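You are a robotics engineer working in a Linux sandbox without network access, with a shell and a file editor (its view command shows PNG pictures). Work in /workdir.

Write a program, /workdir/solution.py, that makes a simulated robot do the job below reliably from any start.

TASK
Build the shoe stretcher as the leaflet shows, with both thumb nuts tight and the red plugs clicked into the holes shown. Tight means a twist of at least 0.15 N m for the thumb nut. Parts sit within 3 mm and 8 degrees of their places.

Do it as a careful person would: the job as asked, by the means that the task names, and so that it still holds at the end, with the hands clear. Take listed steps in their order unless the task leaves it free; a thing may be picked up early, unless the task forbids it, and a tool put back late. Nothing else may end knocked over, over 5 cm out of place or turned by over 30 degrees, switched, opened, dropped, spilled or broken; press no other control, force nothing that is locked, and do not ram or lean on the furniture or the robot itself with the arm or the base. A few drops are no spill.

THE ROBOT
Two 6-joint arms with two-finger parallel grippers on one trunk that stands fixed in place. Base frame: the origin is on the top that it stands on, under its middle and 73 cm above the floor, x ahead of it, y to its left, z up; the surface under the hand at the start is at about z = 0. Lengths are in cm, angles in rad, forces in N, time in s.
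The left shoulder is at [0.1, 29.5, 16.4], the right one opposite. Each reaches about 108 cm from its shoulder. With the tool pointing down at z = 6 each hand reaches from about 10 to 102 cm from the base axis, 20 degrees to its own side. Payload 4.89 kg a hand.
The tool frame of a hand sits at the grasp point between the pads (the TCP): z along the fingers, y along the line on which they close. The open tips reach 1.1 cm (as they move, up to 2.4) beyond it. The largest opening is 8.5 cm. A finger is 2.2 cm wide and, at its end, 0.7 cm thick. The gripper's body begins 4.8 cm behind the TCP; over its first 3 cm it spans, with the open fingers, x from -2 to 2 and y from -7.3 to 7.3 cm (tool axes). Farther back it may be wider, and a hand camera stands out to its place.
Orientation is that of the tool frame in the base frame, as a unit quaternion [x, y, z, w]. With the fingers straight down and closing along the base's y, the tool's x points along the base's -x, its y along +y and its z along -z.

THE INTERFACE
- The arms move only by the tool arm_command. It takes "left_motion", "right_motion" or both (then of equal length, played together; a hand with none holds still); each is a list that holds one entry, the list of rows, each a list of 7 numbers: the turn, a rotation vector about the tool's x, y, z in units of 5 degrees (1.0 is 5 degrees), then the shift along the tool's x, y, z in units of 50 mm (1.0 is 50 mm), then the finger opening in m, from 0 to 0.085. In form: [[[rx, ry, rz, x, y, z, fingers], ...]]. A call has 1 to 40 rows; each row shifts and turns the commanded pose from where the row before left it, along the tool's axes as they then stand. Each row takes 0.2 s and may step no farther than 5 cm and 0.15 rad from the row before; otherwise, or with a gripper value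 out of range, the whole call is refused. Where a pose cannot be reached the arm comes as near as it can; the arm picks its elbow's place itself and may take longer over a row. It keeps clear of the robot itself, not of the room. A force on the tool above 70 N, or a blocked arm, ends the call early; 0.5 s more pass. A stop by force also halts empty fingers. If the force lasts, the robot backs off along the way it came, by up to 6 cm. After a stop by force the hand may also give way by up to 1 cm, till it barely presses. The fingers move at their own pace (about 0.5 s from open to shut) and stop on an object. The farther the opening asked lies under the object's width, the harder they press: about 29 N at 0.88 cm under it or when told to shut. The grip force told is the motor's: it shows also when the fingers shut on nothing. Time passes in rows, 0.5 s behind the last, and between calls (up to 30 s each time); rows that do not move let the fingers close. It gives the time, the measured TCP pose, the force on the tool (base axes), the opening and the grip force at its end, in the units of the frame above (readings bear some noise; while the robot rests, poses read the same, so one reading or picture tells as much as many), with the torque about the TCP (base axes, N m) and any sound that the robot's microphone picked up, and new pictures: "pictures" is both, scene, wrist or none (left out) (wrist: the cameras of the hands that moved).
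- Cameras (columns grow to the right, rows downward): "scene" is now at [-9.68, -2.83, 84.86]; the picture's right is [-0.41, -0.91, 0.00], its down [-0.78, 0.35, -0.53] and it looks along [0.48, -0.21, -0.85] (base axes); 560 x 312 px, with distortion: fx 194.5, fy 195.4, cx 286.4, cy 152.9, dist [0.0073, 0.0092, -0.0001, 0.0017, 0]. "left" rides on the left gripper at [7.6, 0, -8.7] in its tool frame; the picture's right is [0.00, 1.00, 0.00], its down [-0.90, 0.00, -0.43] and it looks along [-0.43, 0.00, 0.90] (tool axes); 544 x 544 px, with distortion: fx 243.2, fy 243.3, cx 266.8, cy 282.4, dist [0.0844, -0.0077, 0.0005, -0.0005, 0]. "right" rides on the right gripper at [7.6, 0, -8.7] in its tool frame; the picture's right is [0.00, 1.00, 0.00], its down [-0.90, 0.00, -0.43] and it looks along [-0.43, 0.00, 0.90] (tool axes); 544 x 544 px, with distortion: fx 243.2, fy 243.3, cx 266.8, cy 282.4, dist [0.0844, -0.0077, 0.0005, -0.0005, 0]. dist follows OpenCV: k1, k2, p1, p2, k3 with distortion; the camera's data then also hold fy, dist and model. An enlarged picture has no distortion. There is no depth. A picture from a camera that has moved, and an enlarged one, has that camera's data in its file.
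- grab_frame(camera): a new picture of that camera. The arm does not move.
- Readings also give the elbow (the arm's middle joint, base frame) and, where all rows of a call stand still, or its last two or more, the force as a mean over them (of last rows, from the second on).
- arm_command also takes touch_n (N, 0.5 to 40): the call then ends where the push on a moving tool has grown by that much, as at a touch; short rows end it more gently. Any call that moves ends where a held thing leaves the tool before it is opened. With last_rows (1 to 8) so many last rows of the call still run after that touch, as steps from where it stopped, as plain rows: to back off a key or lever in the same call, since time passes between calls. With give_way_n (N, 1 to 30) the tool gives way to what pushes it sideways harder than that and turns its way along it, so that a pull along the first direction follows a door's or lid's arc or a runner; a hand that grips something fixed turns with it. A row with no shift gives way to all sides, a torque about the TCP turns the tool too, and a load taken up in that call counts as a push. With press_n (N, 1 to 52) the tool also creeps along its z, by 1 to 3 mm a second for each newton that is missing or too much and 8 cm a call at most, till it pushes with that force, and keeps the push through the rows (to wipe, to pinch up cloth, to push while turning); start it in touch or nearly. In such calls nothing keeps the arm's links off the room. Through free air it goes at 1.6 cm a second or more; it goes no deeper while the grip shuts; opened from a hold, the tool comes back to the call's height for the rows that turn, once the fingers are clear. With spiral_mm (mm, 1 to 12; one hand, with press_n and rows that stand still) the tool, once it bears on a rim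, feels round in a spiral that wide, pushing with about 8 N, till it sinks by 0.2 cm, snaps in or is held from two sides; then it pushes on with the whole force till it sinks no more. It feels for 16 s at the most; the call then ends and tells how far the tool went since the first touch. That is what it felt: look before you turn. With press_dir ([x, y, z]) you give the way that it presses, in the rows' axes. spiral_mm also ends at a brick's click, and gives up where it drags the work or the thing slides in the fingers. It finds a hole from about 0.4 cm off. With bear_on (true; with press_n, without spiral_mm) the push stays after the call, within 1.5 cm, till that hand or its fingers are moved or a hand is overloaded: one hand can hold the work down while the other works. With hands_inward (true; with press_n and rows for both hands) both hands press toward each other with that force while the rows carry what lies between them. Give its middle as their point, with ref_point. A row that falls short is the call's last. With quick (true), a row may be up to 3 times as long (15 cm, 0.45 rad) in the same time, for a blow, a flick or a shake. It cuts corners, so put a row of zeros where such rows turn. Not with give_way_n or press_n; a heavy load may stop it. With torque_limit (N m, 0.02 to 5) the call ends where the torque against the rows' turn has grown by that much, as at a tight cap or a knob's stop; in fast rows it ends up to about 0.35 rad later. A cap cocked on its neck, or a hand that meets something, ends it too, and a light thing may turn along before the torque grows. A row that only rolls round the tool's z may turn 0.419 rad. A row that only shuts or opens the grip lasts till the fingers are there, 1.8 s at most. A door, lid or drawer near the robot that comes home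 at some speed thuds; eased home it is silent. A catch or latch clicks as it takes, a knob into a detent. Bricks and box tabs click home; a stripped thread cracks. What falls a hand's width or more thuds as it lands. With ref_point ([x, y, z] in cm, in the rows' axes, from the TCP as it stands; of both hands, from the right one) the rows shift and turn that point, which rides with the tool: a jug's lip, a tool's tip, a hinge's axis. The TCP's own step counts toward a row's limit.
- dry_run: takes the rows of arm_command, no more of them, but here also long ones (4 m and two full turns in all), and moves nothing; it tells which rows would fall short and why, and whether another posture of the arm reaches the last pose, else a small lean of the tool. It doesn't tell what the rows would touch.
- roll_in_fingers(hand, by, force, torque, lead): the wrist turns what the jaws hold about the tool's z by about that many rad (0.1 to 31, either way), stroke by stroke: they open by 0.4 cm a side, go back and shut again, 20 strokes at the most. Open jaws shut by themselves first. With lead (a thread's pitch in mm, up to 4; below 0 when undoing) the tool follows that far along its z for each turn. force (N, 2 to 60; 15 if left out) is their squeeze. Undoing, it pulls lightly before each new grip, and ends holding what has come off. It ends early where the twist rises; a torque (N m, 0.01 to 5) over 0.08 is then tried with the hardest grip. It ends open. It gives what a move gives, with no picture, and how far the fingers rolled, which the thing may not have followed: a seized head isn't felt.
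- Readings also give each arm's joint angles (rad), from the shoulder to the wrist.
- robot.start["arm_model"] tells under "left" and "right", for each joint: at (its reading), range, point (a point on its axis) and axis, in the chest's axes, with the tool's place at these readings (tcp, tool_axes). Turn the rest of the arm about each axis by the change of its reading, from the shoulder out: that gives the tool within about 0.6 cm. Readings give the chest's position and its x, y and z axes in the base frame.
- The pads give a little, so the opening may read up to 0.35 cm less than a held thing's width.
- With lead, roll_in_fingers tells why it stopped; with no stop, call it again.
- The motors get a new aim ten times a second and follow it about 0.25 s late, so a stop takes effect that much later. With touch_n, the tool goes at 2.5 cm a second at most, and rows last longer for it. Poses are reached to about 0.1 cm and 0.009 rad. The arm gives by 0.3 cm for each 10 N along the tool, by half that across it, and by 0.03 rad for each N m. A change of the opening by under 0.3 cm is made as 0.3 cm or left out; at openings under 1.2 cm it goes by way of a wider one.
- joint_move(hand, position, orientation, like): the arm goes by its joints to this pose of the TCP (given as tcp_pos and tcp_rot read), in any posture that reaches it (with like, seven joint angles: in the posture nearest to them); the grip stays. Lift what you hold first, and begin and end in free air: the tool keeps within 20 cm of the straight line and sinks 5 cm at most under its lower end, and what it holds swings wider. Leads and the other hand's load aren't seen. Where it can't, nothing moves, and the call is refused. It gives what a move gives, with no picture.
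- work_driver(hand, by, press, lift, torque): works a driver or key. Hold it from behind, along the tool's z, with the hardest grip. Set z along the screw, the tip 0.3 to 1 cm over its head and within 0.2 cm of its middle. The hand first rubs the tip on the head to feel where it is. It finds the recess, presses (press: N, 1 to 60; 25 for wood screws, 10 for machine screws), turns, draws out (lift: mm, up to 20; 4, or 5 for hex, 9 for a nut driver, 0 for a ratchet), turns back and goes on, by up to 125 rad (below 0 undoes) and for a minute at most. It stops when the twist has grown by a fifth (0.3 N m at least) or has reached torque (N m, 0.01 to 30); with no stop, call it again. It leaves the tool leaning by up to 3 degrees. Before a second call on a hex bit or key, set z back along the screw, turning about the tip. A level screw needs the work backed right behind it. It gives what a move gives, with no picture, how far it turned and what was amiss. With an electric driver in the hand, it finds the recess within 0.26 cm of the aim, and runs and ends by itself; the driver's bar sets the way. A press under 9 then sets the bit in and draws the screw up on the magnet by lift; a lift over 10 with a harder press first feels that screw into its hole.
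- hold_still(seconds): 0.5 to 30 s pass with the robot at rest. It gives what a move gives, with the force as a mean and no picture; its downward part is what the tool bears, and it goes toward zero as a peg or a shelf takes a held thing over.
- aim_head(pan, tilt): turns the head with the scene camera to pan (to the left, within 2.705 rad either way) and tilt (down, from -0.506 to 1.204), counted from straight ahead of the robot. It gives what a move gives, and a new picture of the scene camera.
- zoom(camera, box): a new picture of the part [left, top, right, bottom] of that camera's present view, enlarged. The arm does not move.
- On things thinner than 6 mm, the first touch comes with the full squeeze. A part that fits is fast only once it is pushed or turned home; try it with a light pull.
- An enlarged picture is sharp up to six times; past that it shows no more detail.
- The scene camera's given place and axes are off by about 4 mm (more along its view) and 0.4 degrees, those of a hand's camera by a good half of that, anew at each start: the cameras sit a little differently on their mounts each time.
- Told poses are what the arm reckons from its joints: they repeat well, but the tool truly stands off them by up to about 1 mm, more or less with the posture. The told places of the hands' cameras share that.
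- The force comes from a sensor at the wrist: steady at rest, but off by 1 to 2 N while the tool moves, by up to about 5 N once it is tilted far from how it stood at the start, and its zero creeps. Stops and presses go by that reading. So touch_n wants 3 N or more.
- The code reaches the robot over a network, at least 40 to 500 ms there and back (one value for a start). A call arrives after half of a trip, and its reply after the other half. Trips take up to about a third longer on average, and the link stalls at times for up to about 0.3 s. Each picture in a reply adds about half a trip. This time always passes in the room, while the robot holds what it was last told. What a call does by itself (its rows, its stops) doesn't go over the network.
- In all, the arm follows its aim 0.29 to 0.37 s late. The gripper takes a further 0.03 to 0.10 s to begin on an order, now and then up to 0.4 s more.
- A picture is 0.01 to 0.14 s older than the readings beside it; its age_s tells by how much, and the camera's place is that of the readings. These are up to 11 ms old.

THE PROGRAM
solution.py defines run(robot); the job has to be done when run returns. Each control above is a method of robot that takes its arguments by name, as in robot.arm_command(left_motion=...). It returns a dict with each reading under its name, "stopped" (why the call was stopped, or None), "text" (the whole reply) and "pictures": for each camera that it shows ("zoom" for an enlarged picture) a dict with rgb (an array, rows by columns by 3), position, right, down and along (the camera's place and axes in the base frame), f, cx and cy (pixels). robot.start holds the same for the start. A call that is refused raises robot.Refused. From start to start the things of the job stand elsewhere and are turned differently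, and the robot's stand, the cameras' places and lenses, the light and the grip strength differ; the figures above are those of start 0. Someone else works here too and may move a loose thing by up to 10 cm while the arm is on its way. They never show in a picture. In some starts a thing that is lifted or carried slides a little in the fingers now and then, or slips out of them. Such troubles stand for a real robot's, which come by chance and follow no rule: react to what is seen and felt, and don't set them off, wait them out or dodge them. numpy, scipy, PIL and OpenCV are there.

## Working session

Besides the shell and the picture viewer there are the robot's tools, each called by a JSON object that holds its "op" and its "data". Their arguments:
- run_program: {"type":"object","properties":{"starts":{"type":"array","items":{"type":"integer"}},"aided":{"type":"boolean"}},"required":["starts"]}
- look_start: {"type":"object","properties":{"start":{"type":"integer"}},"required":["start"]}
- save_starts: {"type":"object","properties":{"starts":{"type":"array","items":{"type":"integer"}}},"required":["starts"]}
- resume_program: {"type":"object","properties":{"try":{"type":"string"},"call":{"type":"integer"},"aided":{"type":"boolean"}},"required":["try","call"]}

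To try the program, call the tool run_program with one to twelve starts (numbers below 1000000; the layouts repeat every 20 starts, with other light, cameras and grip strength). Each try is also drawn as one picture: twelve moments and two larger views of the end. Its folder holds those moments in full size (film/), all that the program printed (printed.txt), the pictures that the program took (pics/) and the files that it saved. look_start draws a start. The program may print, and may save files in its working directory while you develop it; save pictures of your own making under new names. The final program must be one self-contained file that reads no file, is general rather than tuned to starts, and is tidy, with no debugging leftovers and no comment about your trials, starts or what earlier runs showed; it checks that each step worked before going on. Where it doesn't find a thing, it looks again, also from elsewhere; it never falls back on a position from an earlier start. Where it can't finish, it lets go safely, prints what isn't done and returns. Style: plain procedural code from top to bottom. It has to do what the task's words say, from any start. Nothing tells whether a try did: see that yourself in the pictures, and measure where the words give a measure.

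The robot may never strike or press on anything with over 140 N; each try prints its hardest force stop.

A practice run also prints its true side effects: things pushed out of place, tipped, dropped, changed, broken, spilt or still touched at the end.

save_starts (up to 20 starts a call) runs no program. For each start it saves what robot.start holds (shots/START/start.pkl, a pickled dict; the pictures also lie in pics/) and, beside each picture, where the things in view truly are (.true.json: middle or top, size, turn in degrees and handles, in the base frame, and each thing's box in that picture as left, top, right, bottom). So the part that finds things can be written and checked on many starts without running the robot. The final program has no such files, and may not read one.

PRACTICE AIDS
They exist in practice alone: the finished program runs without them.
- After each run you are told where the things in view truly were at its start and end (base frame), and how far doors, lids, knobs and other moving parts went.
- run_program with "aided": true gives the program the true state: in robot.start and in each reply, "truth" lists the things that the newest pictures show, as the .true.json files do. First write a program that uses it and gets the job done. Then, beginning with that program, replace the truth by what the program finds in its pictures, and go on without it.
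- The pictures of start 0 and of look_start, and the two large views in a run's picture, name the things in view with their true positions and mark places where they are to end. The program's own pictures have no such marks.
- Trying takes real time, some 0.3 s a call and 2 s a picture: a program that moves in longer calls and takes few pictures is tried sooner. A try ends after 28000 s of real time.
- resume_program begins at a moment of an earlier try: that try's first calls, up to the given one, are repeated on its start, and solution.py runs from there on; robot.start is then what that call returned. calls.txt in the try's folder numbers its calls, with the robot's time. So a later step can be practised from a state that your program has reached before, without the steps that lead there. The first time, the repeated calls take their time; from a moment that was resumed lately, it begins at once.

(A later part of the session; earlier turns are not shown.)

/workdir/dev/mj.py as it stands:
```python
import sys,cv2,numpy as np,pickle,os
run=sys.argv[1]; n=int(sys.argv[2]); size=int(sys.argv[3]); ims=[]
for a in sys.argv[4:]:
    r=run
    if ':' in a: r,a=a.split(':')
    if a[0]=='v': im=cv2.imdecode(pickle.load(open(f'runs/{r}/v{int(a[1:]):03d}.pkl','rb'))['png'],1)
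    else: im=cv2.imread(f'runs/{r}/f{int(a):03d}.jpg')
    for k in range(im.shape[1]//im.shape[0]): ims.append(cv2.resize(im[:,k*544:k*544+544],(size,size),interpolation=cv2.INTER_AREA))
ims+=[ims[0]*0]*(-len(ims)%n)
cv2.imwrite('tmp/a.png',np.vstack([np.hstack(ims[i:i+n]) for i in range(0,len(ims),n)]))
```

```bash
cd /workdir && sed -n 518,535p runs/015_start237/log.txt | cut -c1-260; echo ...; sed -n 536,850p runs/015_start237/log.txt | grep -v '^   #.*dry' | grep -v 'jdg.*spindle' | grep -v choose_grip.*None | awk 'NR<14 || NR>118' | cut -c1-250 | tail -95
```

```text
== check_seat right nut 2 [1920s]
  jdg101 v[97] spindle q 0.51 [30.36 12.21  1.02] yaw -112.3 lean [-0.5 -0.1] | moved [ 0.01 -0.25  0.02] [ 0.3 -0.5 -0.2] | true-fit [-0.16  0.    0.07] yaw -112.0 tilt 0
  jdg102 v[97] nut q 0.65 [28.39 13.05  5.94] yaw -112.4 lean [ 0.1 -0.1] | moved [-0.01 -0.03  0.06] [ 0.1  0.2 -0. ] | true-fit [-0.19 -0.05 -0.04] yaw 102.0 tilt 0
== fit_heel [1921s]
== take right heel [1921s]
== inspect right heel [1921s]
   #437 t983 L 19  [38.06 51.99 28.03] y-0.2 F[0.86, -0.56, -0.31] T[0.12, 0.09, -0.01] w4.45 g0.0 
   #439 t986 R 11  [50.09  2.96 15.24] y33.5 F[-0.75, -0.34, -0.45] T[0.02, -0.17, 0.01] w3.31 g0.0 
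  jdg103 v[98] heel q 0.68 [43.95 -1.25  1.  ] yaw -30.4 lean [-0.1 -0.4] | moved [-0.01 -0.03  0.  ] [ 0.2 -0.4 -0.3] | true-fit [-0.16 -0.05  0.05] yaw -30.0 tilt 0
   choose_grip right heel at [43.94 -1.25  1.  ] yaw -30.4 lean [0. 0.] -> tool [43.76 -1.15  4.7 ] yaw -30.4 lean [0. 0.] FLIP open 7.0 goal tool [33.93 20.93  5.08] yaw -112.3 lean [ 0. -0.] FLIP
   #444 t992 R 20  [43.76 -1.11 12.37] y149.6 F[-0.58, -0.15, -0.01] T[0.03, -0.05, -0.01] w7.04 g0.1 
   #445 t995 R 11 {'touch_n': 8} [43.77 -1.08  7.9 ] y149.6 F[-0.66, 0.01, -0.19] T[-0.05, -0.16, 0.0] w7.04 g0.0 
  jdg104 v[98, 99] heel q 0.26 [43.95 -1.26  1.04] yaw -30.5 lean [-0.2 -0.4] | moved [0.02 0.   0.04] [ 0.1 -0.5 -0. ] | true-fit [-1.17  9.65  0.01] yaw -39.0 tilt 0
  jdg105 v[99] heel q 0.00 [43.92 -1.31  1.04] yaw -30.4 lean [-0.2 -0.4] | moved [ 0.   -0.07 -0.  ] [ 0. -0.  0.] | true-fit [-1.13  9.71  0.01] yaw -39.0 tilt 0
PRINT fit_heel: the heel has moved
== clear_hands [1937s]
   #447 t997 R 5  [43.74 -1.11 12.25] y149.6 F[-1.17, -0.17, 0.08] T[0.02, -0.12, -0.01] w7.04 g0.0 
== fit_heel [1938s]
...
== find heel [1938s]
   #449 t1003 R 24  [43.97  4.89 21.97] y-0.2 F[-0.9, 0.1, -0.04] T[-0.05, -0.1, 0.02] w7.04 g0.0 
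   #453 t1006 R 8  [44.04 -7.16 21.97] y0.3 F[-1.12, -0.4, 0.01] T[-0.01, -0.09, 0.02] w7.04 g0.0 
  search v[100, 102] heel (4s): 0.51 [42.8   8.32  1.17] yaw -38.5 lean [-2.   1.7] ; 0.51 [42.8   8.32  1.17] yaw -38.5 lean [-2.   1.7] ; 0.43 [42.73  8.47  1.19] yaw -42.5 lean [2.1 2.7]  | true-fit [-0.1  -0.02 -0.12] yaw -39.0 tilt 0
  best108 v[100, 102] heel q 0.51 [42.8   8.32  1.17] yaw -38.5 lean [-2.   1.7] | moved [ 0. -0. -0.] [ 0. -0.  0.] | true-fit [-0.1  -0.02 -0.12] yaw -39.0 tilt 0
   #456 t1013 R 16  [ 37.85 -52.04  28.08] y-0.1 F[-1.21, -0.47, -0.18] T[-0.03, -0.13, -0.01] w7.04 g0.1 
   #458 t1017 L 17  [49.53  5.16 15.37] y-26.5 F[1.49, -1.25, -0.09] T[0.06, 0.18, -0.01] w4.45 g0.1 
   #461 t1020 L 7  [41.34  9.25 13.36] y-26.5 F[1.21, -0.58, -0.35] T[0.12, 0.23, -0.01] w4.45 g0.1 
   #464 t1024 L 13  [41.51  7.43 13.52] y41.6 F[1.18, -0.61, 0.01] T[0.07, 0.21, -0.01] w4.45 g0.0 
  search v[104, 105, 106] heel (18s): 0.35 [41.66  9.35  2.18] yaw 52.6 lean [52.1 67.9] ; 0.30 [41.53  9.42  2.43] yaw 51.6 lean [55.6 70.1] ; 0.29 [44.56  7.03  2.3 ] yaw 51.4 lean [-56.1 -70.2]  | true-fit [-0.56  0.56  0.76] yaw -39.0 tilt 0
  best109 v[104, 105, 106] heel q 0.35 [41.66  9.35  2.18] yaw 52.6 lean [52.1 67.9] | moved [ 0. -0. -0.] [-0. -0.  0.] | true-fit [-0.56  0.56  0.76] yaw -39.0 tilt 0
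   #466 t1039 L 16  [37.87 52.04 28.01] y-0.0 F[0.79, -0.41, 0.0] T[0.14, 0.15, 0.0] w4.45 g0.1 
   #468 t1043 R 15  [39.03 -9.94 33.02] y-0.3 F[-1.02, 0.74, 0.31] T[0.04, -0.17, 0.0] w7.04 g0.0 
   #752 t1319 R 21  [49.01 13.01 16.15] y40.5 F[-0.8, 0.39, 0.31] T[0.1, -0.11, 0.01] w7.04 g0.1 
   #753 t1320 R 3  [48.7  13.1  15.86] y41.7 F[-1.03, -0.16, 0.16] T[0.02, -0.17, 0.0] w7.04 g0.1 
  jdg137 v[153] heel q 0.42 [44.68  6.94  3.64] yaw -12.9 lean [53.7 66.6] FLIP | moved [ 0.04 -0.1  -0.01] [ 0.2 -1.   0.1] | true-fit [-0.48  0.28 -0.58] yaw -39.0 tilt 0
   #755 t1326 R 21  [ 37.69 -51.92  28.19] y0.0 F[-1.32, -0.28, 0.34] T[-0.05, -0.16, 0.0] w7.04 g0.1 
   choose_grip left heel at [ 25.4  -14.95   3.39] yaw 0.0 lean [ 0. 90.] -> tool [ 28.77 -14.95   4.15] yaw 180.0 lean [ 0.  60.2] FLIP open 7.0 goal tool [34.01 21.41  4.75] yaw 68.2 lean [-27.7  11.1] FLIP
   choose_grip left heel at [ 26.   -16.4    3.39] yaw 45.0 lean [-63.6  63.6] -> tool [ 28.39 -14.01   4.15] yaw -135.0 lean [-42.6  42.6] FLIP open 7.0 goal tool [34.01 21.41  4.75] yaw 68.2 lean [-27.7  11.1] FLIP
   choose_grip left heel at [ 27.45 -12.9    3.39] yaw -90.0 lean [90. -0.] -> tool [ 27.45 -16.27   4.15] yaw 90.0 lean [60.2 -0. ] FLIP open 7.0 goal tool [34.01 21.41  4.75] yaw 68.2 lean [-27.7  11.1] FLIP
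   choose_grip left heel at [ 26.   -13.5    3.39] yaw -45.0 lean [63.6 63.6] -> tool [ 28.39 -15.89   4.15] yaw 135.0 lean [42.6 42.6] FLIP open 7.0 goal tool [34.01 21.41  4.75] yaw 68.2 lean [-27.7  11.1] FLIP
   choose_grip left heel at [ 25.4  -10.95   3.39] yaw 0.0 lean [ 0. 90.] -> tool [ 28.77 -10.95   4.15] yaw 180.0 lean [ 0.  60.2] FLIP open 7.0 goal tool [34.01 21.41  4.75] yaw 68.2 lean [-27.7  11.1] FLIP
   choose_grip left heel at [ 26.   -12.4    3.39] yaw 45.0 lean [-63.6  63.6] -> tool [ 28.39 -10.01   4.15] yaw -135.0 lean [-42.6  42.6] FLIP open 7.0 goal tool [34.01 21.41  4.75] yaw 68.2 lean [-27.7  11.1] FLIP
   choose_grip left heel at [ 27.45 -13.     3.39] yaw 90.0 lean [-90.   0.] -> tool [27.45 -9.63  5.13] yaw -90.0 lean [-60.2   0. ] FLIP open 7.0 goal tool [34.38 22.32  4.75] yaw 68.2 lean [-27.7  11.1] FLIP
   choose_grip left heel at [27.45 -8.9   3.39] yaw -90.0 lean [90. -0.] -> tool [ 27.45 -12.27   4.15] yaw 90.0 lean [60.2 -0. ] FLIP open 7.0 goal tool [34.01 21.41  4.75] yaw 68.2 lean [-27.7  11.1] FLIP
   choose_grip left heel at [26.   -9.5   3.39] yaw -45.0 lean [63.6 63.6] -> tool [ 28.39 -11.89   4.15] yaw 135.0 lean [42.6 42.6] FLIP open 7.0 goal tool [34.01 21.41  4.75] yaw 68.2 lean [-27.7  11.1] FLIP
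   choose_grip left heel at [ 25.4  -18.95   3.39] yaw 0.0 lean [ 0. 90.] -> tool [ 28.77 -18.95   4.15] yaw 180.0 lean [ 0.  60.2] FLIP open 7.0 goal tool [34.01 21.41  4.75] yaw 68.2 lean [-27.7  11.1] FLIP
== take left heel [2396s]
== inspect left heel [2396s]
   #781 t1334 L 17  [50.04  4.81 16.22] y-26.6 F[1.04, -1.35, 0.55] T[0.1, 0.15, 0.01] w4.45 g0.1 
  jdg138 v[154] heel q 0.34 [44.58  6.86  3.65] yaw -13.9 lean [53.4 66.6] FLIP | moved [-0.01  0.13  0.03] [-0.1  0.2  0. ] | true-fit [-0.37  0.36 -0.58] yaw -39.0 tilt 0
   choose_grip left heel at [44.58  6.86  3.65] yaw -13.9 lean [53.4 66.6] FLIP -> tool [42.6   8.39  4.6 ] yaw 141.2 lean [-1.6 -5.4] FLIP open 7.0 goal tool [ 27.45 -10.59   4.54] yaw 90.0 lean [-0.6 -0. ] FLIP
   #785 t1337 L 7  [42.64  8.38 12.32] y-38.4 F[0.73, -0.91, 0.8] T[0.18, 0.15, 0.03] w7.04 g0.0 
   #786 t1340 L 11 {'touch_n': 8} [42.57  8.35  8.04] y-39.0 F[1.05, -1.01, 1.17] T[0.15, 0.18, 0.04] w7.04 g0.0 
  jdg139 v[154, 155] heel q 0.32 [44.55  6.94  3.44] yaw -55.4 lean [51.1 64.4] FLIP | moved [ 0.21 -0.04  0.09] [-0.3  3.2  4.5] | true-fit [-0.34  0.27 -0.26] yaw -39.0 tilt 0
  jdg140 v[155] heel q 0.27 [44.54  6.95  3.45] yaw -56.2 lean [51.5 64.4] FLIP | moved [-0.01  0.    0.01] [ 0.2 -0.2  0. ] | true-fit [-0.33  0.25 -0.28] yaw -39.0 tilt 0
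PRINT fit_heel: the heel has moved
== clear_hands [2406s]
   #788 t1342 L 5  [42.58  8.32 12.24] y-39.0 F[0.96, -0.91, 0.46] T[0.13, 0.19, 0.0] w7.04 g0.1 
== fit_heel [2408s]
== find heel [2408s]
   #790 t1345 L 10  [43.91 14.2  22.01] y0.1 F[0.53, -0.72, 0.65] T[0.08, 0.16, -0.08] w7.04 g0.0 
   #794 t1348 L 8  [44.04  2.11 22.08] y-0.1 F[0.93, -1.17, 0.69] T[0.08, 0.14, -0.05] w7.04 g0.1 
  search v[156, 158] heel (5s): 0.64 [42.7   8.33  1.09] yaw -38.8 lean [0.4 1.3] ; 0.64 [42.7   8.33  1.09] yaw -38.8 lean [0.4 1.3] ; 0.45 [41.46  9.4   2.91] yaw -31.2 lean [52.  63.4]  | true-fit [ 0.    0.06 -0.05] yaw -39.0 tilt 0
  best143 v[156, 158] heel q 0.64 [42.7   8.33  1.09] yaw -38.8 lean [0.4 1.3] | moved [ 0. -0.  0.] [ 0. -0.  0.] | true-fit [ 0.    0.06 -0.05] yaw -39.0 tilt 0
   #798 t1354 L 9  [49.29  5.04 15.42] y-26.8 F[0.98, -0.96, 0.63] T[0.13, 0.11, 0.01] w7.04 g0.0 
   #801 t1357 L 7  [41.25  9.2  13.35] y-26.8 F[0.66, -0.72, 0.3] T[0.14, 0.15, 0.01] w7.04 g0.2 
   #804 t1360 L 13  [41.39  7.41 13.33] y41.7 F[0.75, -0.92, 0.64] T[0.11, 0.13, -0.01] w7.04 g0.0 
  search v[160, 161, 162] heel (15s): 0.67 [42.78  8.36  1.06] yaw -38.6 lean [-0.  0.] ; 0.34 [41.74  9.29  2.03] yaw 51.2 lean [51.8 65.1] ; 0.30 [44.78  6.84  2.34] yaw 50.9 lean [51.7 64.7] FLIP  | true-fit [-0.02  0.01 -0.01] yaw -39.0 tilt 0
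  best144 v[160, 161, 162] heel q 0.67 [42.78  8.36  1.06] yaw -38.6 lean [-0.  0.] | moved [ 0. -0.  0.] [ 0.  0. -0.] | true-fit [-0.02  0.01 -0.01] yaw -39.0 tilt 0
== take left heel [2444s]
== inspect left heel [2444s]
   #807 t1376 L 13  [49.38  5.04 15.34] y-26.6 F[0.62, -0.89, 0.45] T[0.09, 0.08, 0.0] w7.04 g0.0 
  jdg145 v[163] heel q 0.74 [42.78  8.37  1.  ] yaw -38.6 lean [-0.1 -0. ] | moved [-0.01  0.01 -0.  ] [-0.  -0.1  0. ] | true-fit [-0.02  0.    0.05] yaw -39.0 tilt 0
   choose_grip left heel at [42.78  8.37  1.  ] yaw -38.6 lean [-0. -0.] -> tool [42.62  8.5   4.7 ] yaw 141.4 lean [-0. -0.] FLIP open 7.0 goal tool [33.68 20.88  5.08] yaw 68.2 lean [0. 0.] FLIP
   #811 t1379 L 7  [42.64  8.54 12.28] y-38.8 F[0.54, -0.79, 0.58] T[0.12, 0.11, 0.0] w7.04 g0.1 
   #812 t1382 L 11 {'touch_n': 8} [42.61  8.43  7.9 ] y-38.8 F[0.39, -1.27, 1.07] T[0.15, 0.06, 0.01] w7.04 g0.1 
  jdg146 v[163, 164] heel q 0.76 [42.77  8.37  1.02] yaw -38.6 lean [0.1 0.1] | moved [-0.01 -0.01  0.02] [-0.   0.2 -0. ] | true-fit [-0.01  0.01  0.03] yaw -39.0 tilt 0
  jdg147 v[164] heel q 0.81 [42.75  8.37  1.02] yaw -38.6 lean [0.3 0.3] | moved [-0.01 -0.01  0.  ] [0.  0.2 0. ] | true-fit [-0.01  0.01  0.03] yaw -39.0 tilt 0
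   #814 t1384 L 3  [42.62  8.43  7.91] y-38.3 F[0.79, -1.43, 0.96] T[0.17, 0.12, 0.01] w7.04 g0.0 
   #815 t1386 L 9 {'touch_n': 6} [42.5   8.5   4.66] y-38.3 F[0.73, -1.18, 0.76] T[0.13, 0.13, 0.02] w7.04 g0.1 
   #816 t1387 L 1  [42.5   8.51  4.69] y-38.3 F[0.67, -1.04, 1.87] T[0.15, 0.16, 0.01] w5.2 g43.8 
   #817 t1389 L 6  [42.58  8.51  6.12] y-38.3 F[0.76, -0.49, 0.4] T[0.06, 0.11, 0.0] w5.2 g44.2 
   #818 t1391 L 7  [42.51  8.53 12.32] y-38.3 F[0.44, -0.91, 0.33] T[0.13, 0.06, -0.01] w5.2 g43.7 
  fit148 v[165] heel q 0.78 [42.72  8.37  8.66] yaw -38.5 lean [0.3 0.2] | moved [-0.03  0.01  0.  ] [0.1 0.4 0.1] | true-fit [-0.07  0.02 -0.01] yaw -39.0 tilt 0
   <- take [33.6  20.7   1.38] yaw -111.8 lean [0. 0.]
== put_on left spindle [2474s]
== sight_seat left spindle [2474s]
   #822 t1395 L 14  [26.3  17.14 12.25] y-111.4 F[0.69, -0.84, -0.16] T[0.15, 0.17, 0.0] w5.2 g44.0 
== inspect right spindle [2480s]
   #824 t1400 L 20  [36.88 48.57 26.59] y-10.9 F[0.9, -1.0, 0.7] T[0.13, 0.13, 0.01] w4.03 g0.0 stopped in row 16 (left hand): the held thing left the tool
      > heard: thud
PRINT fit_heel: the heel is not in the fingers
== clear_hands [2485s]
== fit_heel [2485s]
== find heel [2485s]
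   #826 t1402 L 7  [44.   54.55 21.92] y-0.1 F[0.92, -0.8, 0.54] T[0.09, 0.06, -0.06] w4.03 g0.2 
      > heard: thud, thud
```

```bash
cd /workdir && grep -H "is not in the fingers" runs/01[2-5]_*/log.txt | grep PRINT | sed 's/\/log.txt:PRINT//; s/runs\///' | awk '{print $1,$4,$5}' | sort | uniq -c; sed -n 590,640p runs/015_start229/log.txt | grep -v "jdg.*spindle" | cut -c1-250 | head -24; echo; sed -n 574,590p runs/015_start230/log.txt | cut -c1-250; grep -n "FLIP\|heel q" runs/015_start230/log.txt | sed -n 30,40p | cut -c1-200
```

```text
      1 013_start68 heel is
      1 014_start221 heel is
      1 014_start224 nut 2
      2 014_start230 left half
      1 014_start230 nut 1
      1 014_start231 plug 3
      1 014_start237 spindle is
      1 015_start221 heel is
      2 015_start224 nut 1
      1 015_start224 plug 1
      1 015_start229 heel is
      1 015_start229 nut 1
      1 015_start230 heel is
      1 015_start237 heel is
      > stops so far: 1, the hardest at 70 N
  fit101 v[90] heel q 0.74 [41.4  -2.71  8.59] yaw -151.2 lean [-0.5  1. ] | moved [ 0.04 -0.06  0.03] [ 0.2 -0.7  0.1] | true-fit [-0.01 -0.1  -0.04] yaw -151.0 tilt 0
   <- take [30.05  5.51  1.38] yaw -86.0 lean [0. 0.]
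== put_on right spindle [1792s]
== sight_seat right spindle [1792s]
   #365 t882 R 13  [35.18 11.86 12.24] y93.9 F[0.25, 0.89, -0.56] T[-0.07, 0.03, 0.01] w5.2 g35.4 
      > stops so far: 1, the hardest at 70 N
== inspect left spindle [1798s]
   #367 t889 R 31  [ 37.8  -49.46  27.72] y3.8 F[0.0, 0.9, -0.4] T[-0.1, 0.0, 0.01] w4.04 g0.0 stopped in row 28 (right hand): the held thing left the tool
      > heard: thud | stops so far: 1, the hardest at 70 N
PRINT fit_heel: the heel is not in the fingers
== clear_hands [1807s]
== fit_heel [1807s]
== find heel [1807s]
   #369 t891 R 7  [ 43.99 -43.36  21.99] y0.1 F[0.58, 1.34, -0.15] T[-0.1, 0.02, 0.06] w4.04 g0.0 
      > stops so far: 1, the hardest at 70 N
   #372 t894 R 8  [ 43.96 -55.42  22.04] y-0.1 F[0.21, 0.67, 0.26] T[-0.14, 0.04, 0.05] w4.04 g0.1 
      > stops so far: 1, the hardest at 70 N
  search v[92, 93] heel (3s): 0.38 [ 50.32 -28.96   2.96] yaw 53.6 lean [ 0.3 82.8] FLIP ; 0.28 [ 50.73 -26.91   2.4 ] yaw 14.4 lean [-18.1  76.2] FLIP ; 0.18 [ 46.46 -28.18   1.61] yaw -23.7 lean [ 2.1 77.2]  | true-fit [-22.46   9.98   0.2 ] yaw 12
  best103 v[92, 93] heel q 0.38 [ 50.32 -28.96   2.96] yaw 53.6 lean [ 0.3 82.8] FLIP | moved [ 0. -0.  0.] [ 0. -0. -0.] | true-fit [-22.46   9.98   0.2 ] yaw 123.0 tilt 180
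   #375 t900 R 14  [ 51.19 -21.97  15.08] y68.2 F[0.57, 1.26, 0.1] T[-0.07, 0.02, 0.0] w4.04 g0.1 
      > stops so far: 1, the hardest at 70 N
   #378 t904 R 13  [ 46.7  -28.99  12.99] y-0.7 F[0.4, 0.97, 0.17] T[-0.11, 0.11, 0.03] w4.04 g0.1 
      > stops so far: 1, the hardest at 70 N

  jdg127 v[120] spindle q 0.59 [26.05 -1.45  1.02] yaw -82.4 lean [-0.1 -0.6] | moved [ 0.1  -0.04  0.02] [ 0.6 -0.2  0.2] | true-fit [0.17 0.08 0.05] yaw -83.0 tilt 0
   #477 t1164 R 20  [ 38.2  -52.01  27.71] y0.3 F[-0.38, -0.17, -0.08] T[-0.05, -0.04, -0.02] w6.35 g0.2 
   #479 t1170 L 27  [20.23  0.89 12.47] y-82.1 F[-0.03, -0.6, 0.2] T[0.03, 0.04, -0.02] w5.08 g39.1 
  jdg128 v[121] spindle q 0.32 [26.06 -1.4   0.99] yaw -83.1 lean [0.2 0.1] | moved [-0.03  0.05 -0.01] [-0.1  0.2 -0.7] | true-fit [0.07 0.05 0.04] yaw -83.0 tilt 0
== inspect right spindle [2213s]
   #481 t1176 L 27  [35.27 44.05 25.66] y-12.9 F[0.0, -0.6, 0.3] T[0.09, 0.0, 0.0] w4.0 g0.1 stopped in row 21 (left hand): the held thing left the tool
      > heard: thud
PRINT fit_heel: the heel is not in the fingers
== clear_hands [2221s]
== fit_heel [2221s]
== find heel [2221s]
   #483 t1178 L 7  [43.99 50.06 21.95] y-0.1 F[0.76, 0.14, 0.29] T[0.04, 0.08, -0.01] w4.0 g0.0 
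   #486 t1181 L 8  [44.07 37.9  22.04] y0.4 F[0.44, -0.32, 0.32] T[-0.03, 0.08, 0.01] w4.0 g0.1 
  search v[122, 123] heel (6s): 0.30 [27.58 42.37  2.75] yaw 178.6 lean [-12.7 -76.7] ; 0.30 [25.72 44.15  2.9 ] yaw 23.8 lean [-87.3   8.4] FLIP ; 0.28 [26.77 44.38  3.95] yaw 39.6 lean [-66.9  33.6] FLIP  | true-fit [ 0.75 -0.3  -0.28] yaw 171.0 ti
  best129 v[122, 123] heel q 0.30 [27.58 42.37  2.75] yaw 178.6 lean [-12.7 -76.7] | moved [0. 0. 0.] [-0.  0.  0.] | true-fit [ 0.75 -0.3  -0.28] yaw 171.0 tilt 180
   #489 t1187 L 11  [31.04 48.11 15.65] y44.7 F[0.16, -0.05, 0.53] T[0.05, 0.1, -0.01] w4.0 g0.1 
   #491 dry left hand would fall short: row 2, 3 (row 2: the arm would meet the robot's body; short by 2.9 cm and 0.0 rad; no clear posture re
588:  best129 v[122, 123] heel q 0.30 [27.58 42.37  2.75] yaw 178.6 lean [-12.7 -76.7] | moved [0. 0. 0.] [-0.  0.  0.] | true-fit [ 0.75 -0.3  -0.28] yaw 171.0 tilt 180
595:  best130 v[124, 125, 126] heel q 0.30 [23.96 42.91  2.84] yaw 164.4 lean [13.8 86.9] | moved [-0. -0.  0.] [ 0. -0. -0.] | true-fit [ 0.41 -0.18  0.39] yaw 171.0 tilt 180
599:  search v[127, 128] heel (6s): 0.35 [26.18 44.56  4.6 ] yaw 65.2 lean [-73.8   0.7] FLIP ; 0.29 [26.26 44.07  2.65] yaw 30.9 lean [-85.9  22.7] FLIP ; 0.27 [25.42 41.07  2.3 ] yaw -16.7 lean [ 87
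600:  best132 v[127, 128] heel q 0.35 [26.18 44.56  4.6 ] yaw 65.2 lean [-73.8   0.7] FLIP | moved [-0.  0.  0.] [-0. -0.  0.] | true-fit [ 0.27 -0.13 -1.12] yaw 171.0 tilt 180
611:  search v[130, 131, 132] heel (15s): 0.33 [23.96 42.94  2.78] yaw 174.7 lean [14.5 86.6] ; 0.29 [23.8  42.95  3.04] yaw -11.3 lean [-13.1 -82.9] FLIP ; 0.23 [23.98 42.93  3.11] yaw -13.3 lean [-1
612:  best133 v[130, 131, 132] heel q 0.33 [23.96 42.94  2.78] yaw 174.7 lean [14.5 86.6] | moved [ 0.  0. -0.] [0. 0. 0.] | true-fit [ 0.41 -0.2   0.44] yaw 171.0 tilt 180
617:  search v[133, 135] heel (5s): 0.35 [26.3  43.93  3.9 ] yaw 99.6 lean [-83.8  11.6] FLIP ; 0.31 [25.88 44.22  2.33] yaw -10.0 lean [-88.3  16.8] FLIP ; 0.27 [25.2  39.82  2.66] yaw 78.9 lean [-70
618:  best136 v[133, 135] heel q 0.35 [26.3  43.93  3.9 ] yaw 99.6 lean [-83.8  11.6] FLIP | moved [-0.  0.  0.] [-0. -0.  0.] | true-fit [ 0.38  0.51 -0.81] yaw 171.0 tilt 180
703:  search v[138, 140] heel (3s): 0.39 [ 52.16 -17.5    3.63] yaw 12.4 lean [-4.9 73.7] FLIP ; 0.33 [ 52.09 -16.56   3.92] yaw 14.0 lean [-7.7 71.5] FLIP ; 0.28 [26.41 43.97  3.61] yaw 80.7 lean [-8
704:  best139 v[138, 140] heel q 0.39 [ 52.16 -17.5    3.63] yaw 12.4 lean [-4.9 73.7] FLIP | moved [ 0.  0. -0.] [-0.  0. -0.] | true-fit [-23.74  60.04  -0.15] yaw 171.0 tilt 180
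709:  search v[142, 143, 144] heel (23s): 0.23 [ 53.03 -14.03   2.63] yaw 89.7 lean [ -0.4 -87.9] ; 0.21 [ 53.06 -14.34   2.7 ] yaw -89.5 lean [  1.6 -80.1] ; 0.21 [ 53.04 -14.21   2.31] yaw 91.2 lean
```

```bash
cd /workdir && sed -n 366,392p runs/015_start231/log.txt | cut -c1-250; echo ....; sed -n 386,1100p runs/015_start231/log.txt | grep -v "dry\|choose_grip.*None" | grep "==\|best\|goal tool\|<-" | cut -c1-230 | awk '!/choose_grip/ || (++n%6==0)' | head -50; sed -n 1215,1250p runs/015_start231/log.txt | cut -c1-230
```

```text
   #286 dry right hand would fall short: row 5, 6 (row 5: the arm would meet the other arm; short by 9.2 cm and 0.384 rad; no clear posture re
   #287 dry right hand would fall short: row 3, 4 (row 3: the arm would meet the other arm; short by 14.8 cm and 0.209 rad; no clear posture r
   #288 dry right hand would fall short: row 3, 4 (row 3: the arm would meet the other arm; short by 17.4 cm and 0.209 rad; no clear posture r
   #289 dry right hand would fall short: row 4, 5 (row 4: the arm would meet the other arm; short by 21.9 cm and 0.541 rad; no clear posture r
   #291 t558 R 25  [33.4  28.29 13.15] y-0.6 F[-0.29, 0.92, -0.11] T[-0.1, -0.04, 0.0] w3.28 g0.1 
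  jdg077 v[73] nut q 0.70 [19.34 28.21  1.  ] yaw -1.4 lean [0.1 0. ] | moved [-0.1  -0.07 -0.  ] [ 0.1  0.  -0.5] | true-fit [ 0.06 -0.01  0.  ] yaw -118.0 tilt 0
   #293 dry right hand would fall short: row 2, 3, 4 (row 2: the arm would meet the other arm; short by 4.3 cm and 0.314 rad; no clear posture
   #294 dry right hand would fall short: row 2, 3, 4 (row 2: the arm would meet the other arm; short by 1.3 cm and 0.14 rad; no clear posture 
   #295 dry right hand would fall short: row 2, 3 (row 2: the arm would meet the other arm; short by 11.6 cm and 0.419 rad; no clear posture r
   #296 dry right hand would fall short: row 3, 4, 5 (row 3: the arm would meet the other arm; short by 4.2 cm and 0.611 rad; no clear posture
   #297 dry right hand would fall short: row 2, 3 (row 2: the arm would meet the other arm; short by 11.6 cm and 0.017 rad; no clear posture r
   #298 dry right hand would fall short: row 3, 4, 5 (row 3: the arm would meet the other arm; short by 4.5 cm and 0.82 rad; no clear posture 
   #299 dry right hand would fall short: row 2, 3 (row 2: the arm would meet the other arm; short by 11.6 cm and 0.436 rad; no clear posture r
   #300 dry right hand would fall short: row 3, 4, 5, 6 (row 3: the arm would meet the other arm; short by 2.4 cm and 0.524 rad; no clear post
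   #301 dry right hand would fall short: row 2, 3, 4 (row 2: the arm would meet the other arm; short by 4.5 cm and 0.332 rad; no clear posture
   #302 dry right hand would fall short: row 3, 4, 5, 6 (row 3: the arm would meet the other arm; short by 2.6 cm and 0.663 rad; no clear post
   #303 dry right hand would fall short: row 2, 3, 4 (row 2: the arm would meet the other arm; short by 4.4 cm and 0.506 rad; no clear posture
   #304 dry right hand would fall short: row 2, 3, 4 (row 2: the arm would meet the other arm; short by 3.6 cm and 0.279 rad; no clear posture
   #305 dry right hand would fall short: row 2, 3, 4 (row 2: the arm would meet the other arm; short by 4.8 cm and 0.349 rad; no clear posture
   choose_grip right nut 2 at [19.34 28.21  1.  ] yaw -1.4 lean [0. 0.] -> None
== lay_out nut 2 [1081s]
   #306 t565 R 25  [ 38.07 -51.99  27.76] y-0.0 F[-0.66, -0.04, -0.1] T[-0.05, -0.07, 0.0] w3.28 g0.0 
   choose_grip left nut 2 at [37.15 24.8   1.  ] yaw 0.0 lean [0. 0.] -> tool [37.15 24.8   3.97] yaw 180.0 lean [ 0. -0.] FLIP open 4.1 goal tool [26.51 -3.05  8.85] yaw 120.5 lean [-0.  0.] FLIP
   choose_grip left nut 2 at [37.15 24.8   1.  ] yaw 45.0 lean [0. 0.] -> tool [37.15 24.8   3.97] yaw 165.0 lean [ 0. -0.] FLIP open 4.1 goal tool [26.51 -3.05  8.85] yaw 120.5 lean [-0.  0.] FLIP
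   choose_grip left nut 2 at [37.15 24.8   1.  ] yaw 90.0 lean [0. 0.] -> tool [37.15 24.8   3.97] yaw 180.0 lean [ 0. -0.] FLIP open 4.1 goal tool [26.51 -3.05  8.85] yaw 120.5 lean [-0.  0.] FLIP
   choose_grip left nut 2 at [37.15 24.8   1.  ] yaw 135.0 lean [0. 0.] -> tool [37.15 24.8   3.97] yaw 165.0 lean [ 0. -0.] FLIP open 4.1 goal tool [26.51 -3.05  8.85] yaw 120.5 lean [-0.  0.] FLIP
   choose_grip left nut 2 at [37.15 24.8   1.  ] yaw 180.0 lean [0. 0.] -> tool [37.15 24.8   3.97] yaw 180.0 lean [ 0. -0.] FLIP open 4.1 goal tool [26.51 -3.05  8.85] yaw 120.5 lean [-0.  0.] FLIP
....
== lay_out nut 2 [1081s]
   choose_grip left nut 2 at [37.15 24.8   1.  ] yaw -135.0 lean [0. 0.] -> tool [37.15 24.8   3.97] yaw 165.0 lean [ 0. -0.] FLIP open 4.1 goal tool [26.51 -3.05  8.85] yaw 120.5 lean [-0.  0.] FLIP
== take left nut 2 [1110s]
== inspect left nut 2 [1110s]
   choose_grip right nut 2 at [37.15 24.8   1.  ] yaw 45.0 lean [0. 0.] -> tool [37.15 24.8   3.97] yaw -135.0 lean [ 0. -0.] FLIP open 4.1 goal tool [26.51 -3.05  8.85] yaw -149.5 lean [-0.  0.] FLIP
   choose_grip right nut 2 at [37.15 24.8   1.  ] yaw -45.0 lean [0. 0.] -> tool [37.15 24.8   3.97] yaw -135.0 lean [ 0. -0.] FLIP open 4.1 goal tool [26.51 -3.05  8.85] yaw -149.5 lean [-0.  0.] FLIP
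== take right nut 2 [1123s]
== inspect right nut 2 [1123s]
== take left nut 2 [1138s]
== inspect left nut 2 [1138s]
   <- take [36.45 24.8   2.16] yaw 0.0 lean [ 0. 90.]
== set_down left [1160s]
== find nut 2 [1188s]
  best085 v[79, 80] nut q 0.63 [36.04 24.4   1.98] yaw -129.4 lean [  0.1 -87.3] FLIP | moved [0. 0. 0.] [ 0. -0. -0.] | true-fit [-0.04 -0.    0.15] yaw -90.0 tilt 90
  best086 v[82, 83, 84] nut q 0.42 [36.14 24.41  1.81] yaw -18.2 lean [ 1.6 85.8] | moved [0. 0. 0.] [-0.  0.  0.] | true-fit [-0.14 -0.    0.24] yaw -90.0 tilt 90
  best089 v[85, 87] nut q 0.61 [36.09 24.24  1.47] yaw 25.3 lean [ 1.3 89.1] | moved [0. 0. 0.] [-0.  0. -0.] | true-fit [-0.09  0.17  0.62] yaw -90.0 tilt 90
  best092 v[93, 95] nut q 0.59 [36.18 24.54  1.63] yaw -19.0 lean [-3.  84.5] | moved [ 0. -0.  0.] [-0.  0.  0.] | true-fit [-0.18 -0.16  0.4 ] yaw -90.0 tilt 90
  best093 v[98, 99, 100] nut q 0.30 [1.61 2.63 5.65] yaw -106.5 lean [ 67.8 -19.2] FLIP | moved [ 0.  0. -0.] [ 0. -0.  0.] | true-fit [28.91 -6.26  1.19] yaw -61.0 tilt 0
  best094 v[101, 102] nut q 0.58 [36.27 24.5   1.41] yaw -1.4 lean [ 6.2 78.4] | moved [-0. -0.  0.] [ 0. -0.  0.] | true-fit [-0.25 -0.04  0.55] yaw -90.0 tilt 90
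  best096 v[103, 104] nut q 0.66 [35.99 24.5   2.33] yaw -23.6 lean [ 1.7 88. ] | moved [0. 0. 0.] [ 0.  0. -0.] | true-fit [ 0.01 -0.08 -0.26] yaw -90.0 tilt 90
  best098 v[107, 109] nut q 0.47 [ 20.89 -31.49   4.25] yaw 175.7 lean [  2.6 -80.2] FLIP | moved [-0.  0.  0.] [-0.  0.  0.] | true-fit [ 9.12 28.47  2.47] yaw -61.0 tilt 0
  best099 v[110, 111, 112] nut q 0.25 [ 21.69 -32.06   1.12] yaw 91.6 lean [-3.  89.9] FLIP | moved [0. 0. 0.] [ 0. -0.  0.] | true-fit [ 9.71 29.09  5.48] yaw -61.0 tilt 0
  best100 v[113, 114, 115] nut q 0.26 [ 21.73 -32.63   1.35] yaw 42.4 lean [-2.1 87.2] FLIP | moved [ 0. -0.  0.] [-0.  0.  0.] | true-fit [ 9.67 29.65  5.29] yaw -61.0 tilt 0
  best103 v[116, 118] nut q 0.49 [ 20.92 -31.57   1.43] yaw 178.8 lean [  2.9 -72.9] FLIP | moved [ 0. -0.  0.] [-0. -0. -0.] | true-fit [ 9.11 28.55  5.38] yaw -61.0 tilt 0
  best104 v[120, 121, 122] nut q 0.17 [ 20.42 -34.5    1.35] yaw 4.3 lean [-3.5 89.6] | moved [0. 0. 0.] [ 0. -0. -0.] | true-fit [ 9.58 31.47  5.24] yaw -61.0 tilt 0
  best105 v[123, 124, 125] nut q 0.25 [ 21.74 -32.33   0.71] yaw 109.2 lean [  6.4 -89.6] | moved [-0.  0.  0.] [-0. -0. -0.] | true-fit [ 9.66 29.38  5.89] yaw -61.0 tilt 0
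  best108 v[126, 128] nut q 0.39 [ 20.62 -31.49  -0.31] yaw -1.7 lean [-7.1 18.2] | moved [ 0. -0.  0.] [ 0.  0. -0.] | true-fit [ 9.86 28.4   6.25] yaw -61.0 tilt 0
  best109 v[130, 131, 132] nut q 0.06 [ 31.8  -12.62   1.7 ] yaw 172.7 lean [-15.8 -66. ] FLIP | moved [-0.  0.  0.] [-0. -0. -0.] | true-fit [-1.73  9.78  5.16] yaw -61.0 tilt 0
  best110 v[133, 134, 135] nut q 0.31 [ 21.73 -32.43   1.12] yaw 169.6 lean [  3.9 -84. ] | moved [-0. -0.  0.] [0. 0. 0.] | true-fit [ 9.67 29.46  5.41] yaw -61.0 tilt 0
  best113 v[136, 138] nut q 0.36 [ 20.73 -31.5   -0.22] yaw -0.5 lean [-6.  14.3] | moved [ 0.  0. -0.] [-0.  0. -0.] | true-fit [ 9.8  28.43  6.14] yaw -61.0 tilt 0
== take left nut 2 [1453s]
== inspect left nut 2 [1453s]
== take right nut 2 [1458s]
== inspect right nut 2 [1458s]
== lay_out nut 2 [1465s]
   choose_grip left nut 2 at [37.15 24.8   1.  ] yaw 90.0 lean [0. 0.] -> tool [37.15 24.8   3.97] yaw 180.0 lean [ 0. -0.] FLIP open 4.1 goal tool [26.51 -3.05  8.85] yaw 120.5 lean [-0.  0.] FLIP
   choose_grip left nut 2 at [32.15 24.8   1.  ] yaw 0.0 lean [0. 0.] -> tool [32.15 24.8   3.97] yaw 180.0 lean [ 0. -0.] FLIP open 4.1 goal tool [26.51 -3.05  8.85] yaw 120.5 lean [-0.  0.] FLIP
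== take left nut 2 [1505s]
== inspect left nut 2 [1505s]
   choose_grip right nut 2 at [37.15 24.8   1.  ] yaw 180.0 lean [0. 0.] -> tool [37.15 24.8   3.97] yaw -120.0 lean [ 0. -0.] FLIP open 4.1 goal tool [26.51 -3.05  8.85] yaw -149.5 lean [-0.  0.] FLIP
== take right nut 2 [1522s]
== inspect right nut 2 [1522s]
   choose_grip right nut 2 at [35.98 24.43  2.13] yaw 178.7 lean [ 1.9 86.7] -> tool [37.71 24.39  3.71] yaw -1.3 lean [ 0.6 27.2] FLIP open 4.1 goal tool [ 28.63 -27.2    2.82] yaw 180.0 lean [-0.  59.6] FLIP
   <- take [ 27.15 -27.2    1.  ] yaw 0.0 lean [0. 0.]
== set_down right [1546s]
== find nut 2 [1585s]
  best123 v[146, 148] nut q 0.57 [ 27.22 -27.01   0.77] yaw -0.3 lean [6.  4.7] | moved [0. 0. 0.] [0. 0. 0.] | true-fit [ 0.12 -0.02  0.24] yaw 23.0 tilt 0
  best124 v[150, 151, 152] nut q 0.64 [ 27.41 -27.15   1.06] yaw 119.1 lean [-2.8 -1.4] | moved [ 0. -0. -0.] [-0.  0.  0.] | true-fit [ 0.01  0.02 -0.06] yaw 23.0 tilt 0
== take right nut 2 [1605s]
== inspect right nut 2 [1605s]
  fit155 v[178] heel q 0.65 [37.31 24.84  8.61] yaw -0.5 lean [-0.1  0.8] | moved [ 0.07  0.02 -0.01] [-0.1 -3.8 -0.5] | true-fit [-0.04 -0.04  0.03] yaw 0.0 tilt 0
  fit156 v[178] heel q 0.64 [37.33 24.84  8.63] yaw -0.4 lean [-0.1  0.3] | moved [-0.21  0.02 -0.02] [-0.1  4.9 -0.4] | true-fit [-0.04 -0.04  0.02] yaw 0.0 tilt 0
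  fit157 v[178] heel q 0.65 [37.3  24.84  8.6 ] yaw -0.6 lean [-0.1  1.1] | moved [0.22 0.02 0.  ] [-0.1 -8.1 -0.6] | true-fit [-0.04 -0.04  0.04] yaw 0.0 tilt 0
  fit158 v[178] heel q 0.64 [37.34 24.84  8.63] yaw -0.4 lean [-0.1  0.1] | moved [-0.35  0.03 -0.  ] [-0.1  9.2 -0.4] | true-fit [-0.04 -0.04  0.02] yaw 0.0 tilt 0
  fit159 v[178] heel q 0.64 [37.29 24.83  8.59] yaw -0.7 lean [-0.1  1.4] | moved [0.38 0.02 0.03] [ -0.1 -12.9  -0.7] | true-fit [-0.04 -0.04  0.05] yaw 0.0 tilt 0
  fit160 v[178] heel q 0.31 [37.64 24.87  8.5 ] yaw 2.3 lean [  0.8 -12.6] | moved [-0.26  0.05 -0.18] [0.9 1.7 2.2] | true-fit [ 0.11 -0.03  0.24] yaw 0.0 tilt 0
  fit161 v[178] heel q 0.31 [36.9  24.84  8.8 ] yaw -0.4 lean [ 0.2 15.5] | moved [0.12 0.03 0.16] [ 0.2 -4.6 -0.4] | true-fit [-0.15 -0.04 -0.13] yaw 0.0 tilt 0
  fit162 v[178] heel q 0.29 [37.71 24.91  8.54] yaw 2.6 lean [  1.5 -14.7] | moved [-0.38  0.1  -0.15] [1.7 5.3 2.5] | true-fit [ 0.1  -0.05  0.23] yaw 0.0 tilt 0
   <- take [28.47  6.09  1.38] yaw -90.1 lean [ 0. -0.]
== put_on left spindle [2433s]
== sight_seat left spindle [2434s]
   #1169 t1396 L 16  [22.97  0.07 12.22] y-89.8 F[-0.76, -0.05, -0.16] T[-0.01, -0.05, -0.01] w5.16 g35.4 
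  jdg163 v[179] spindle q 0.33 [28.41 -3.15  1.  ] yaw -90.4 lean [ 0. -0.] | moved [ 0.05 -0.04 -0.  ] [ 0.   0.  -0.3] | true-fit [-0.05  0.06  0.05] yaw -90.0 tilt 0
  fit164 v[179] spindle q 0.71 [28.4  -3.15  1.  ] yaw -90.5 lean [0. 0.] | moved [-0.   -0.01 -0.  ] [-0.   0.  -0.1] | true-fit [-0.04  0.06  0.05] yaw -90.0 tilt 0
   <- sight_seat [28.48  6.04  1.38] yaw -90.5 lean [-0. -0.]
   #1171 t1398 L 8  [28.43  6.23 10.69] y-90.3 F[-0.45, 0.51, -0.57] T[-0.06, -0.09, 0.0] w5.16 g35.2 
  fit165 v[180] heel q 0.75 [28.46  6.11  6.63] yaw -90.5 lean [ 0.4 -0.6] | moved [-0.02  0.   -0.36] [0.4 0.  0.1] | true-fit [-0.04  0.    0.02] yaw -90.0 tilt 1
   #1173 t1400 L 3  [28.54  6.15  9.74] y-90.3 F[-0.65, 0.18, -0.66] T[0.02, -0.13, -0.01] w5.16 g34.8 
  fit166 v[181] heel q 0.79 [28.56  6.    5.71] yaw -90.5 lean [-0.3 -0.2] | moved [-0.02  0.01  0.03] [0. 0. 0.] | true-fit [-0.05 -0.02 -0.06] yaw -90.0 tilt 1
   #1175 t1402 L 7  [28.5   6.12  9.74] y-90.2 F[-0.67, 0.27, -0.68] T[0.01, -0.09, 0.02] w5.16 g35.1 
   #1176 t1404 L 7  [28.49  6.17  9.74] y-90.3 F[-0.44, 0.38, -0.61] T[-0.01, -0.09, -0.01] w5.16 g34.9 
   #1177 t1411 L 33 {'touch_n': 4} [28.47  6.14  5.44] y-90.3 F[-0.4, 1.2, 0.0] T[-0.11, -0.05, 0.01] w5.16 g34.9 stopped in row 31 (left hand): TOUCH
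   #1178 t1412 L 4 {'touch_n': 4} [28.47  6.14  5.44] y-90.3 F[-1.52, 1.38, 5.06] T[-0.04, -0.08, 0.0] w5.16 g34.7 stopped in row 4 (left hand): TOUCH
   #1179 t1414 L 5 {'press_n': 10, 'press_dir': [0.02, 0.01, 1.0]} [28.48  6.13  5.43] y-90.3 F[-2.0, 2.07, 8.3] T[0.03, 0.03, 0.0] w5.16 g34.4 
   #1180 t1415 L 3  [28.49  6.13  5.43] y-90.3 F[-1.48, 1.66, 5.95] T[0.03, 0.03, -0.01] w5.16 g35.1 
   #1181 t1417 L 1  [28.48  6.14  5.43] y-90.3 F[-0.42, 0.79, -0.03] T[-0.05, -0.12, -0.01] w6.36 g0.2 
   #1182 t1419 L 7  [28.47  6.15 12.02] y-90.3 F[-0.83, 0.62, -0.21] T[-0.03, -0.08, -0.02] w6.36 g0.0 
== check_seat left heel [2486s]
  jdg167 v[182] spindle q 0.32 [28.43 -3.14  1.  ] yaw -90.4 lean [0.1 0.1] | moved [-0.02  0.02 -0.  ] [-0.1  0.1  0.1] | true-fit [-0.06  0.04  0.05] yaw -90.0 tilt 0
== inspect left spindle [2486s]
   #1185 t1422 L 10  [33.68 -6.3  16.47] y-46.3 F[-0.47, 0.2, -0.32] T[-0.07, -0.07, -0.02] w6.36 g0.1 
  jdg168 v[183] spindle q 0.51 [28.48 -3.12  1.02] yaw -90.3 lean [-0.4 -0.3] | moved [-0.04  0.06  0.02] [ 0.3 -0.4  0.1] | true-fit [-0.08 -0.    0.07] yaw -90.0 tilt 0
  jdg169 v[184] spindle q 0.25 [28.46 -3.09  0.99] yaw -90.3 lean [ 0.2 -0.1] | moved [-0.01  0.   -0.01] [0.1 0.2 0. ] | true-fit [-0.08  0.    0.04] yaw -90.0 tilt 0
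PRINT fit_heel: the heel does not sit in its place
== clear_hands [2490s]
== fit_heel [2490s]
```

```bash
cd /workdir && grep -n "stops so far" runs/015_start229/log.txt | head -1; n=$(grep -n "stops so far" runs/015_start229/log.txt | head -1 | cut -d: -f1); sed -n $((n-14)),$((n+8))p runs/015_start229/log.txt | cut -c1-260; python dev/mj.py 015_start230 3 420 v124 v125 v126 015_start231:086; grep -n "best.* heel" runs/015_start229/log.txt | grep "tilt 180" | awk '{print $3,$4,$5,$6,$7,$8,$9}' | head -20 | tr '\n' ';'
```

```text
198:      > stops so far: 1, the hardest at 70 N
== fit_half right half -1 [279s]
== take right right half [279s]
== inspect right right half [279s]
   #136 t231 L 20  [38.23 51.86 28.27] y-0.2 F[-0.71, 0.51, -0.01] T[0.0, -0.09, -0.01] w6.0 g0.0 
   #138 t235 R 16  [ 23.26 -11.21  15.32] y38.2 F[0.0, 0.38, -0.22] T[0.04, -0.02, -0.01] w8.52 g0.1 
  jdg040 v[44] right half q 0.63 [ 23.14 -15.93   1.01] yaw -176.5 lean [-0.2 -0. ] | moved [-0.06  0.03  0.01] [ 0.2  0.  -0.2] | true-fit [-0.03  0.03 -0.01] yaw -177.0 tilt 0
   choose_grip right right half at [ 23.14 -15.93   1.  ] yaw -176.5 lean [-0.  0.] -> tool [ 18.23 -15.88   4.52] yaw -176.5 lean [-0.  0.] FLIP open 5.7 goal tool [28.93 -8.74  4.9 ] yaw -85.3 lean [0. 0.] FLIP
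   #142 t238 R 9  [ 18.31 -15.89  12.28] y3.9 F[0.28, 0.08, -0.51] T[-0.03, 0.09, -0.02] w5.72 g0.1 
   #143 t241 R 11 {'touch_n': 8} [ 18.24 -15.91   8.03] y3.4 F[0.17, 0.08, -0.32] T[-0.01, 0.03, 0.0] w5.72 g0.0 
  jdg041 v[44, 45] right half q 0.66 [ 23.15 -15.96   1.07] yaw -176.6 lean [-0.9 -0. ] | moved [-0.01  0.03  0.07] [ 0.9 -0.  -0.1] | true-fit [-0.04  0.01 -0.07] yaw -177.0 tilt 0
  jdg042 v[45] right half q 0.72 [ 23.15 -15.9    1.07] yaw -176.5 lean [-0.5 -0.1] | moved [-0.   -0.06 -0.  ] [-0.4  0.1  0.1] | true-fit [-0.03 -0.02 -0.07] yaw -177.0 tilt 0
   #145 t243 R 3  [ 18.25 -15.91   8.04] y3.4 F[0.29, 0.09, -0.26] T[0.01, 0.07, 0.01] w5.72 g0.1 
   #146 t246 R 10 {'touch_n': 6} [ 18.22 -15.91   4.58] y3.4 F[0.22, -0.17, -0.5] T[0.07, 0.0, 0.01] w5.72 g0.1 
   #147 t247 R 1  [ 18.22 -15.92   4.62] y3.4 F[-0.85, -0.73, 3.27] T[0.02, -0.01, 0.02] w3.88 g34.4 stopped in row 1 (right hand): the force on the tool passed its limit at 70 N (the readings are from after the stop)
      > stops so far: 1, the hardest at 70 N
   #148 t249 R 6  [ 18.17 -15.94   6.06] y3.4 F[0.12, 0.03, -1.56] T[0.02, 0.04, -0.01] w3.88 g35.1 
      > stops so far: 1, the hardest at 70 N
   #149 t251 R 7  [ 18.24 -15.94  12.35] y3.4 F[-0.07, -0.21, -1.2] T[0.02, 0.03, -0.01] w3.88 g34.7 
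      > stops so far: 1, the hardest at 70 N
  fit043 v[46] right half q 0.72 [ 23.14 -15.9    8.84] yaw -176.0 lean [-0.2  0.1] | moved [ 0.02 -0.1   0.07] [ 0.2 -0.1  0.6] | true-fit [-0.04 -0.07 -0.15] yaw -176.0 tilt 0
   <- take [28.88 -3.83  1.38] yaw -85.3 lean [0. 0.]
== put_on right spindle [306s]
== sight_seat right spindle [306s]
v[92, 93] heel q 0.38 [ 50.32;v[94, 95, 96] heel q 0.26 [;v[97, 98, 99] heel q 0.18 [;v[100, 102] heel q 0.31 [ 26.27;v[104, 105, 106] heel q 0.35 [;v[107, 108, 109] heel q 0.35 [;v[110, 112] heel q 0.38 [ 26.21;v[114, 116] heel q 0.40 [ 26.58;v[118, 120] heel q 0.40 [ 25.78;v[121, 122] heel q 0.18 [51.55 30.09;v[123, 124, 125] heel q 0.20 [52.34;v[126, 127, 128] heel q 0.24 [52.33;v[129, 131] heel q 0.29 [ 46.73;v[133, 134, 135] heel q 0.23 [;v[136, 137, 138] heel q 0.26 [;v[139, 141] heel q 0.21 [47.49 1.03;v[143, 144, 145] heel q 0.18 [51.06;v[146, 147, 148] heel q 0.20 [47.;v[149, 150] heel q 0.26 [51.82 23.61;v[152, 153, 154] heel q 0.24 [52.24;
```

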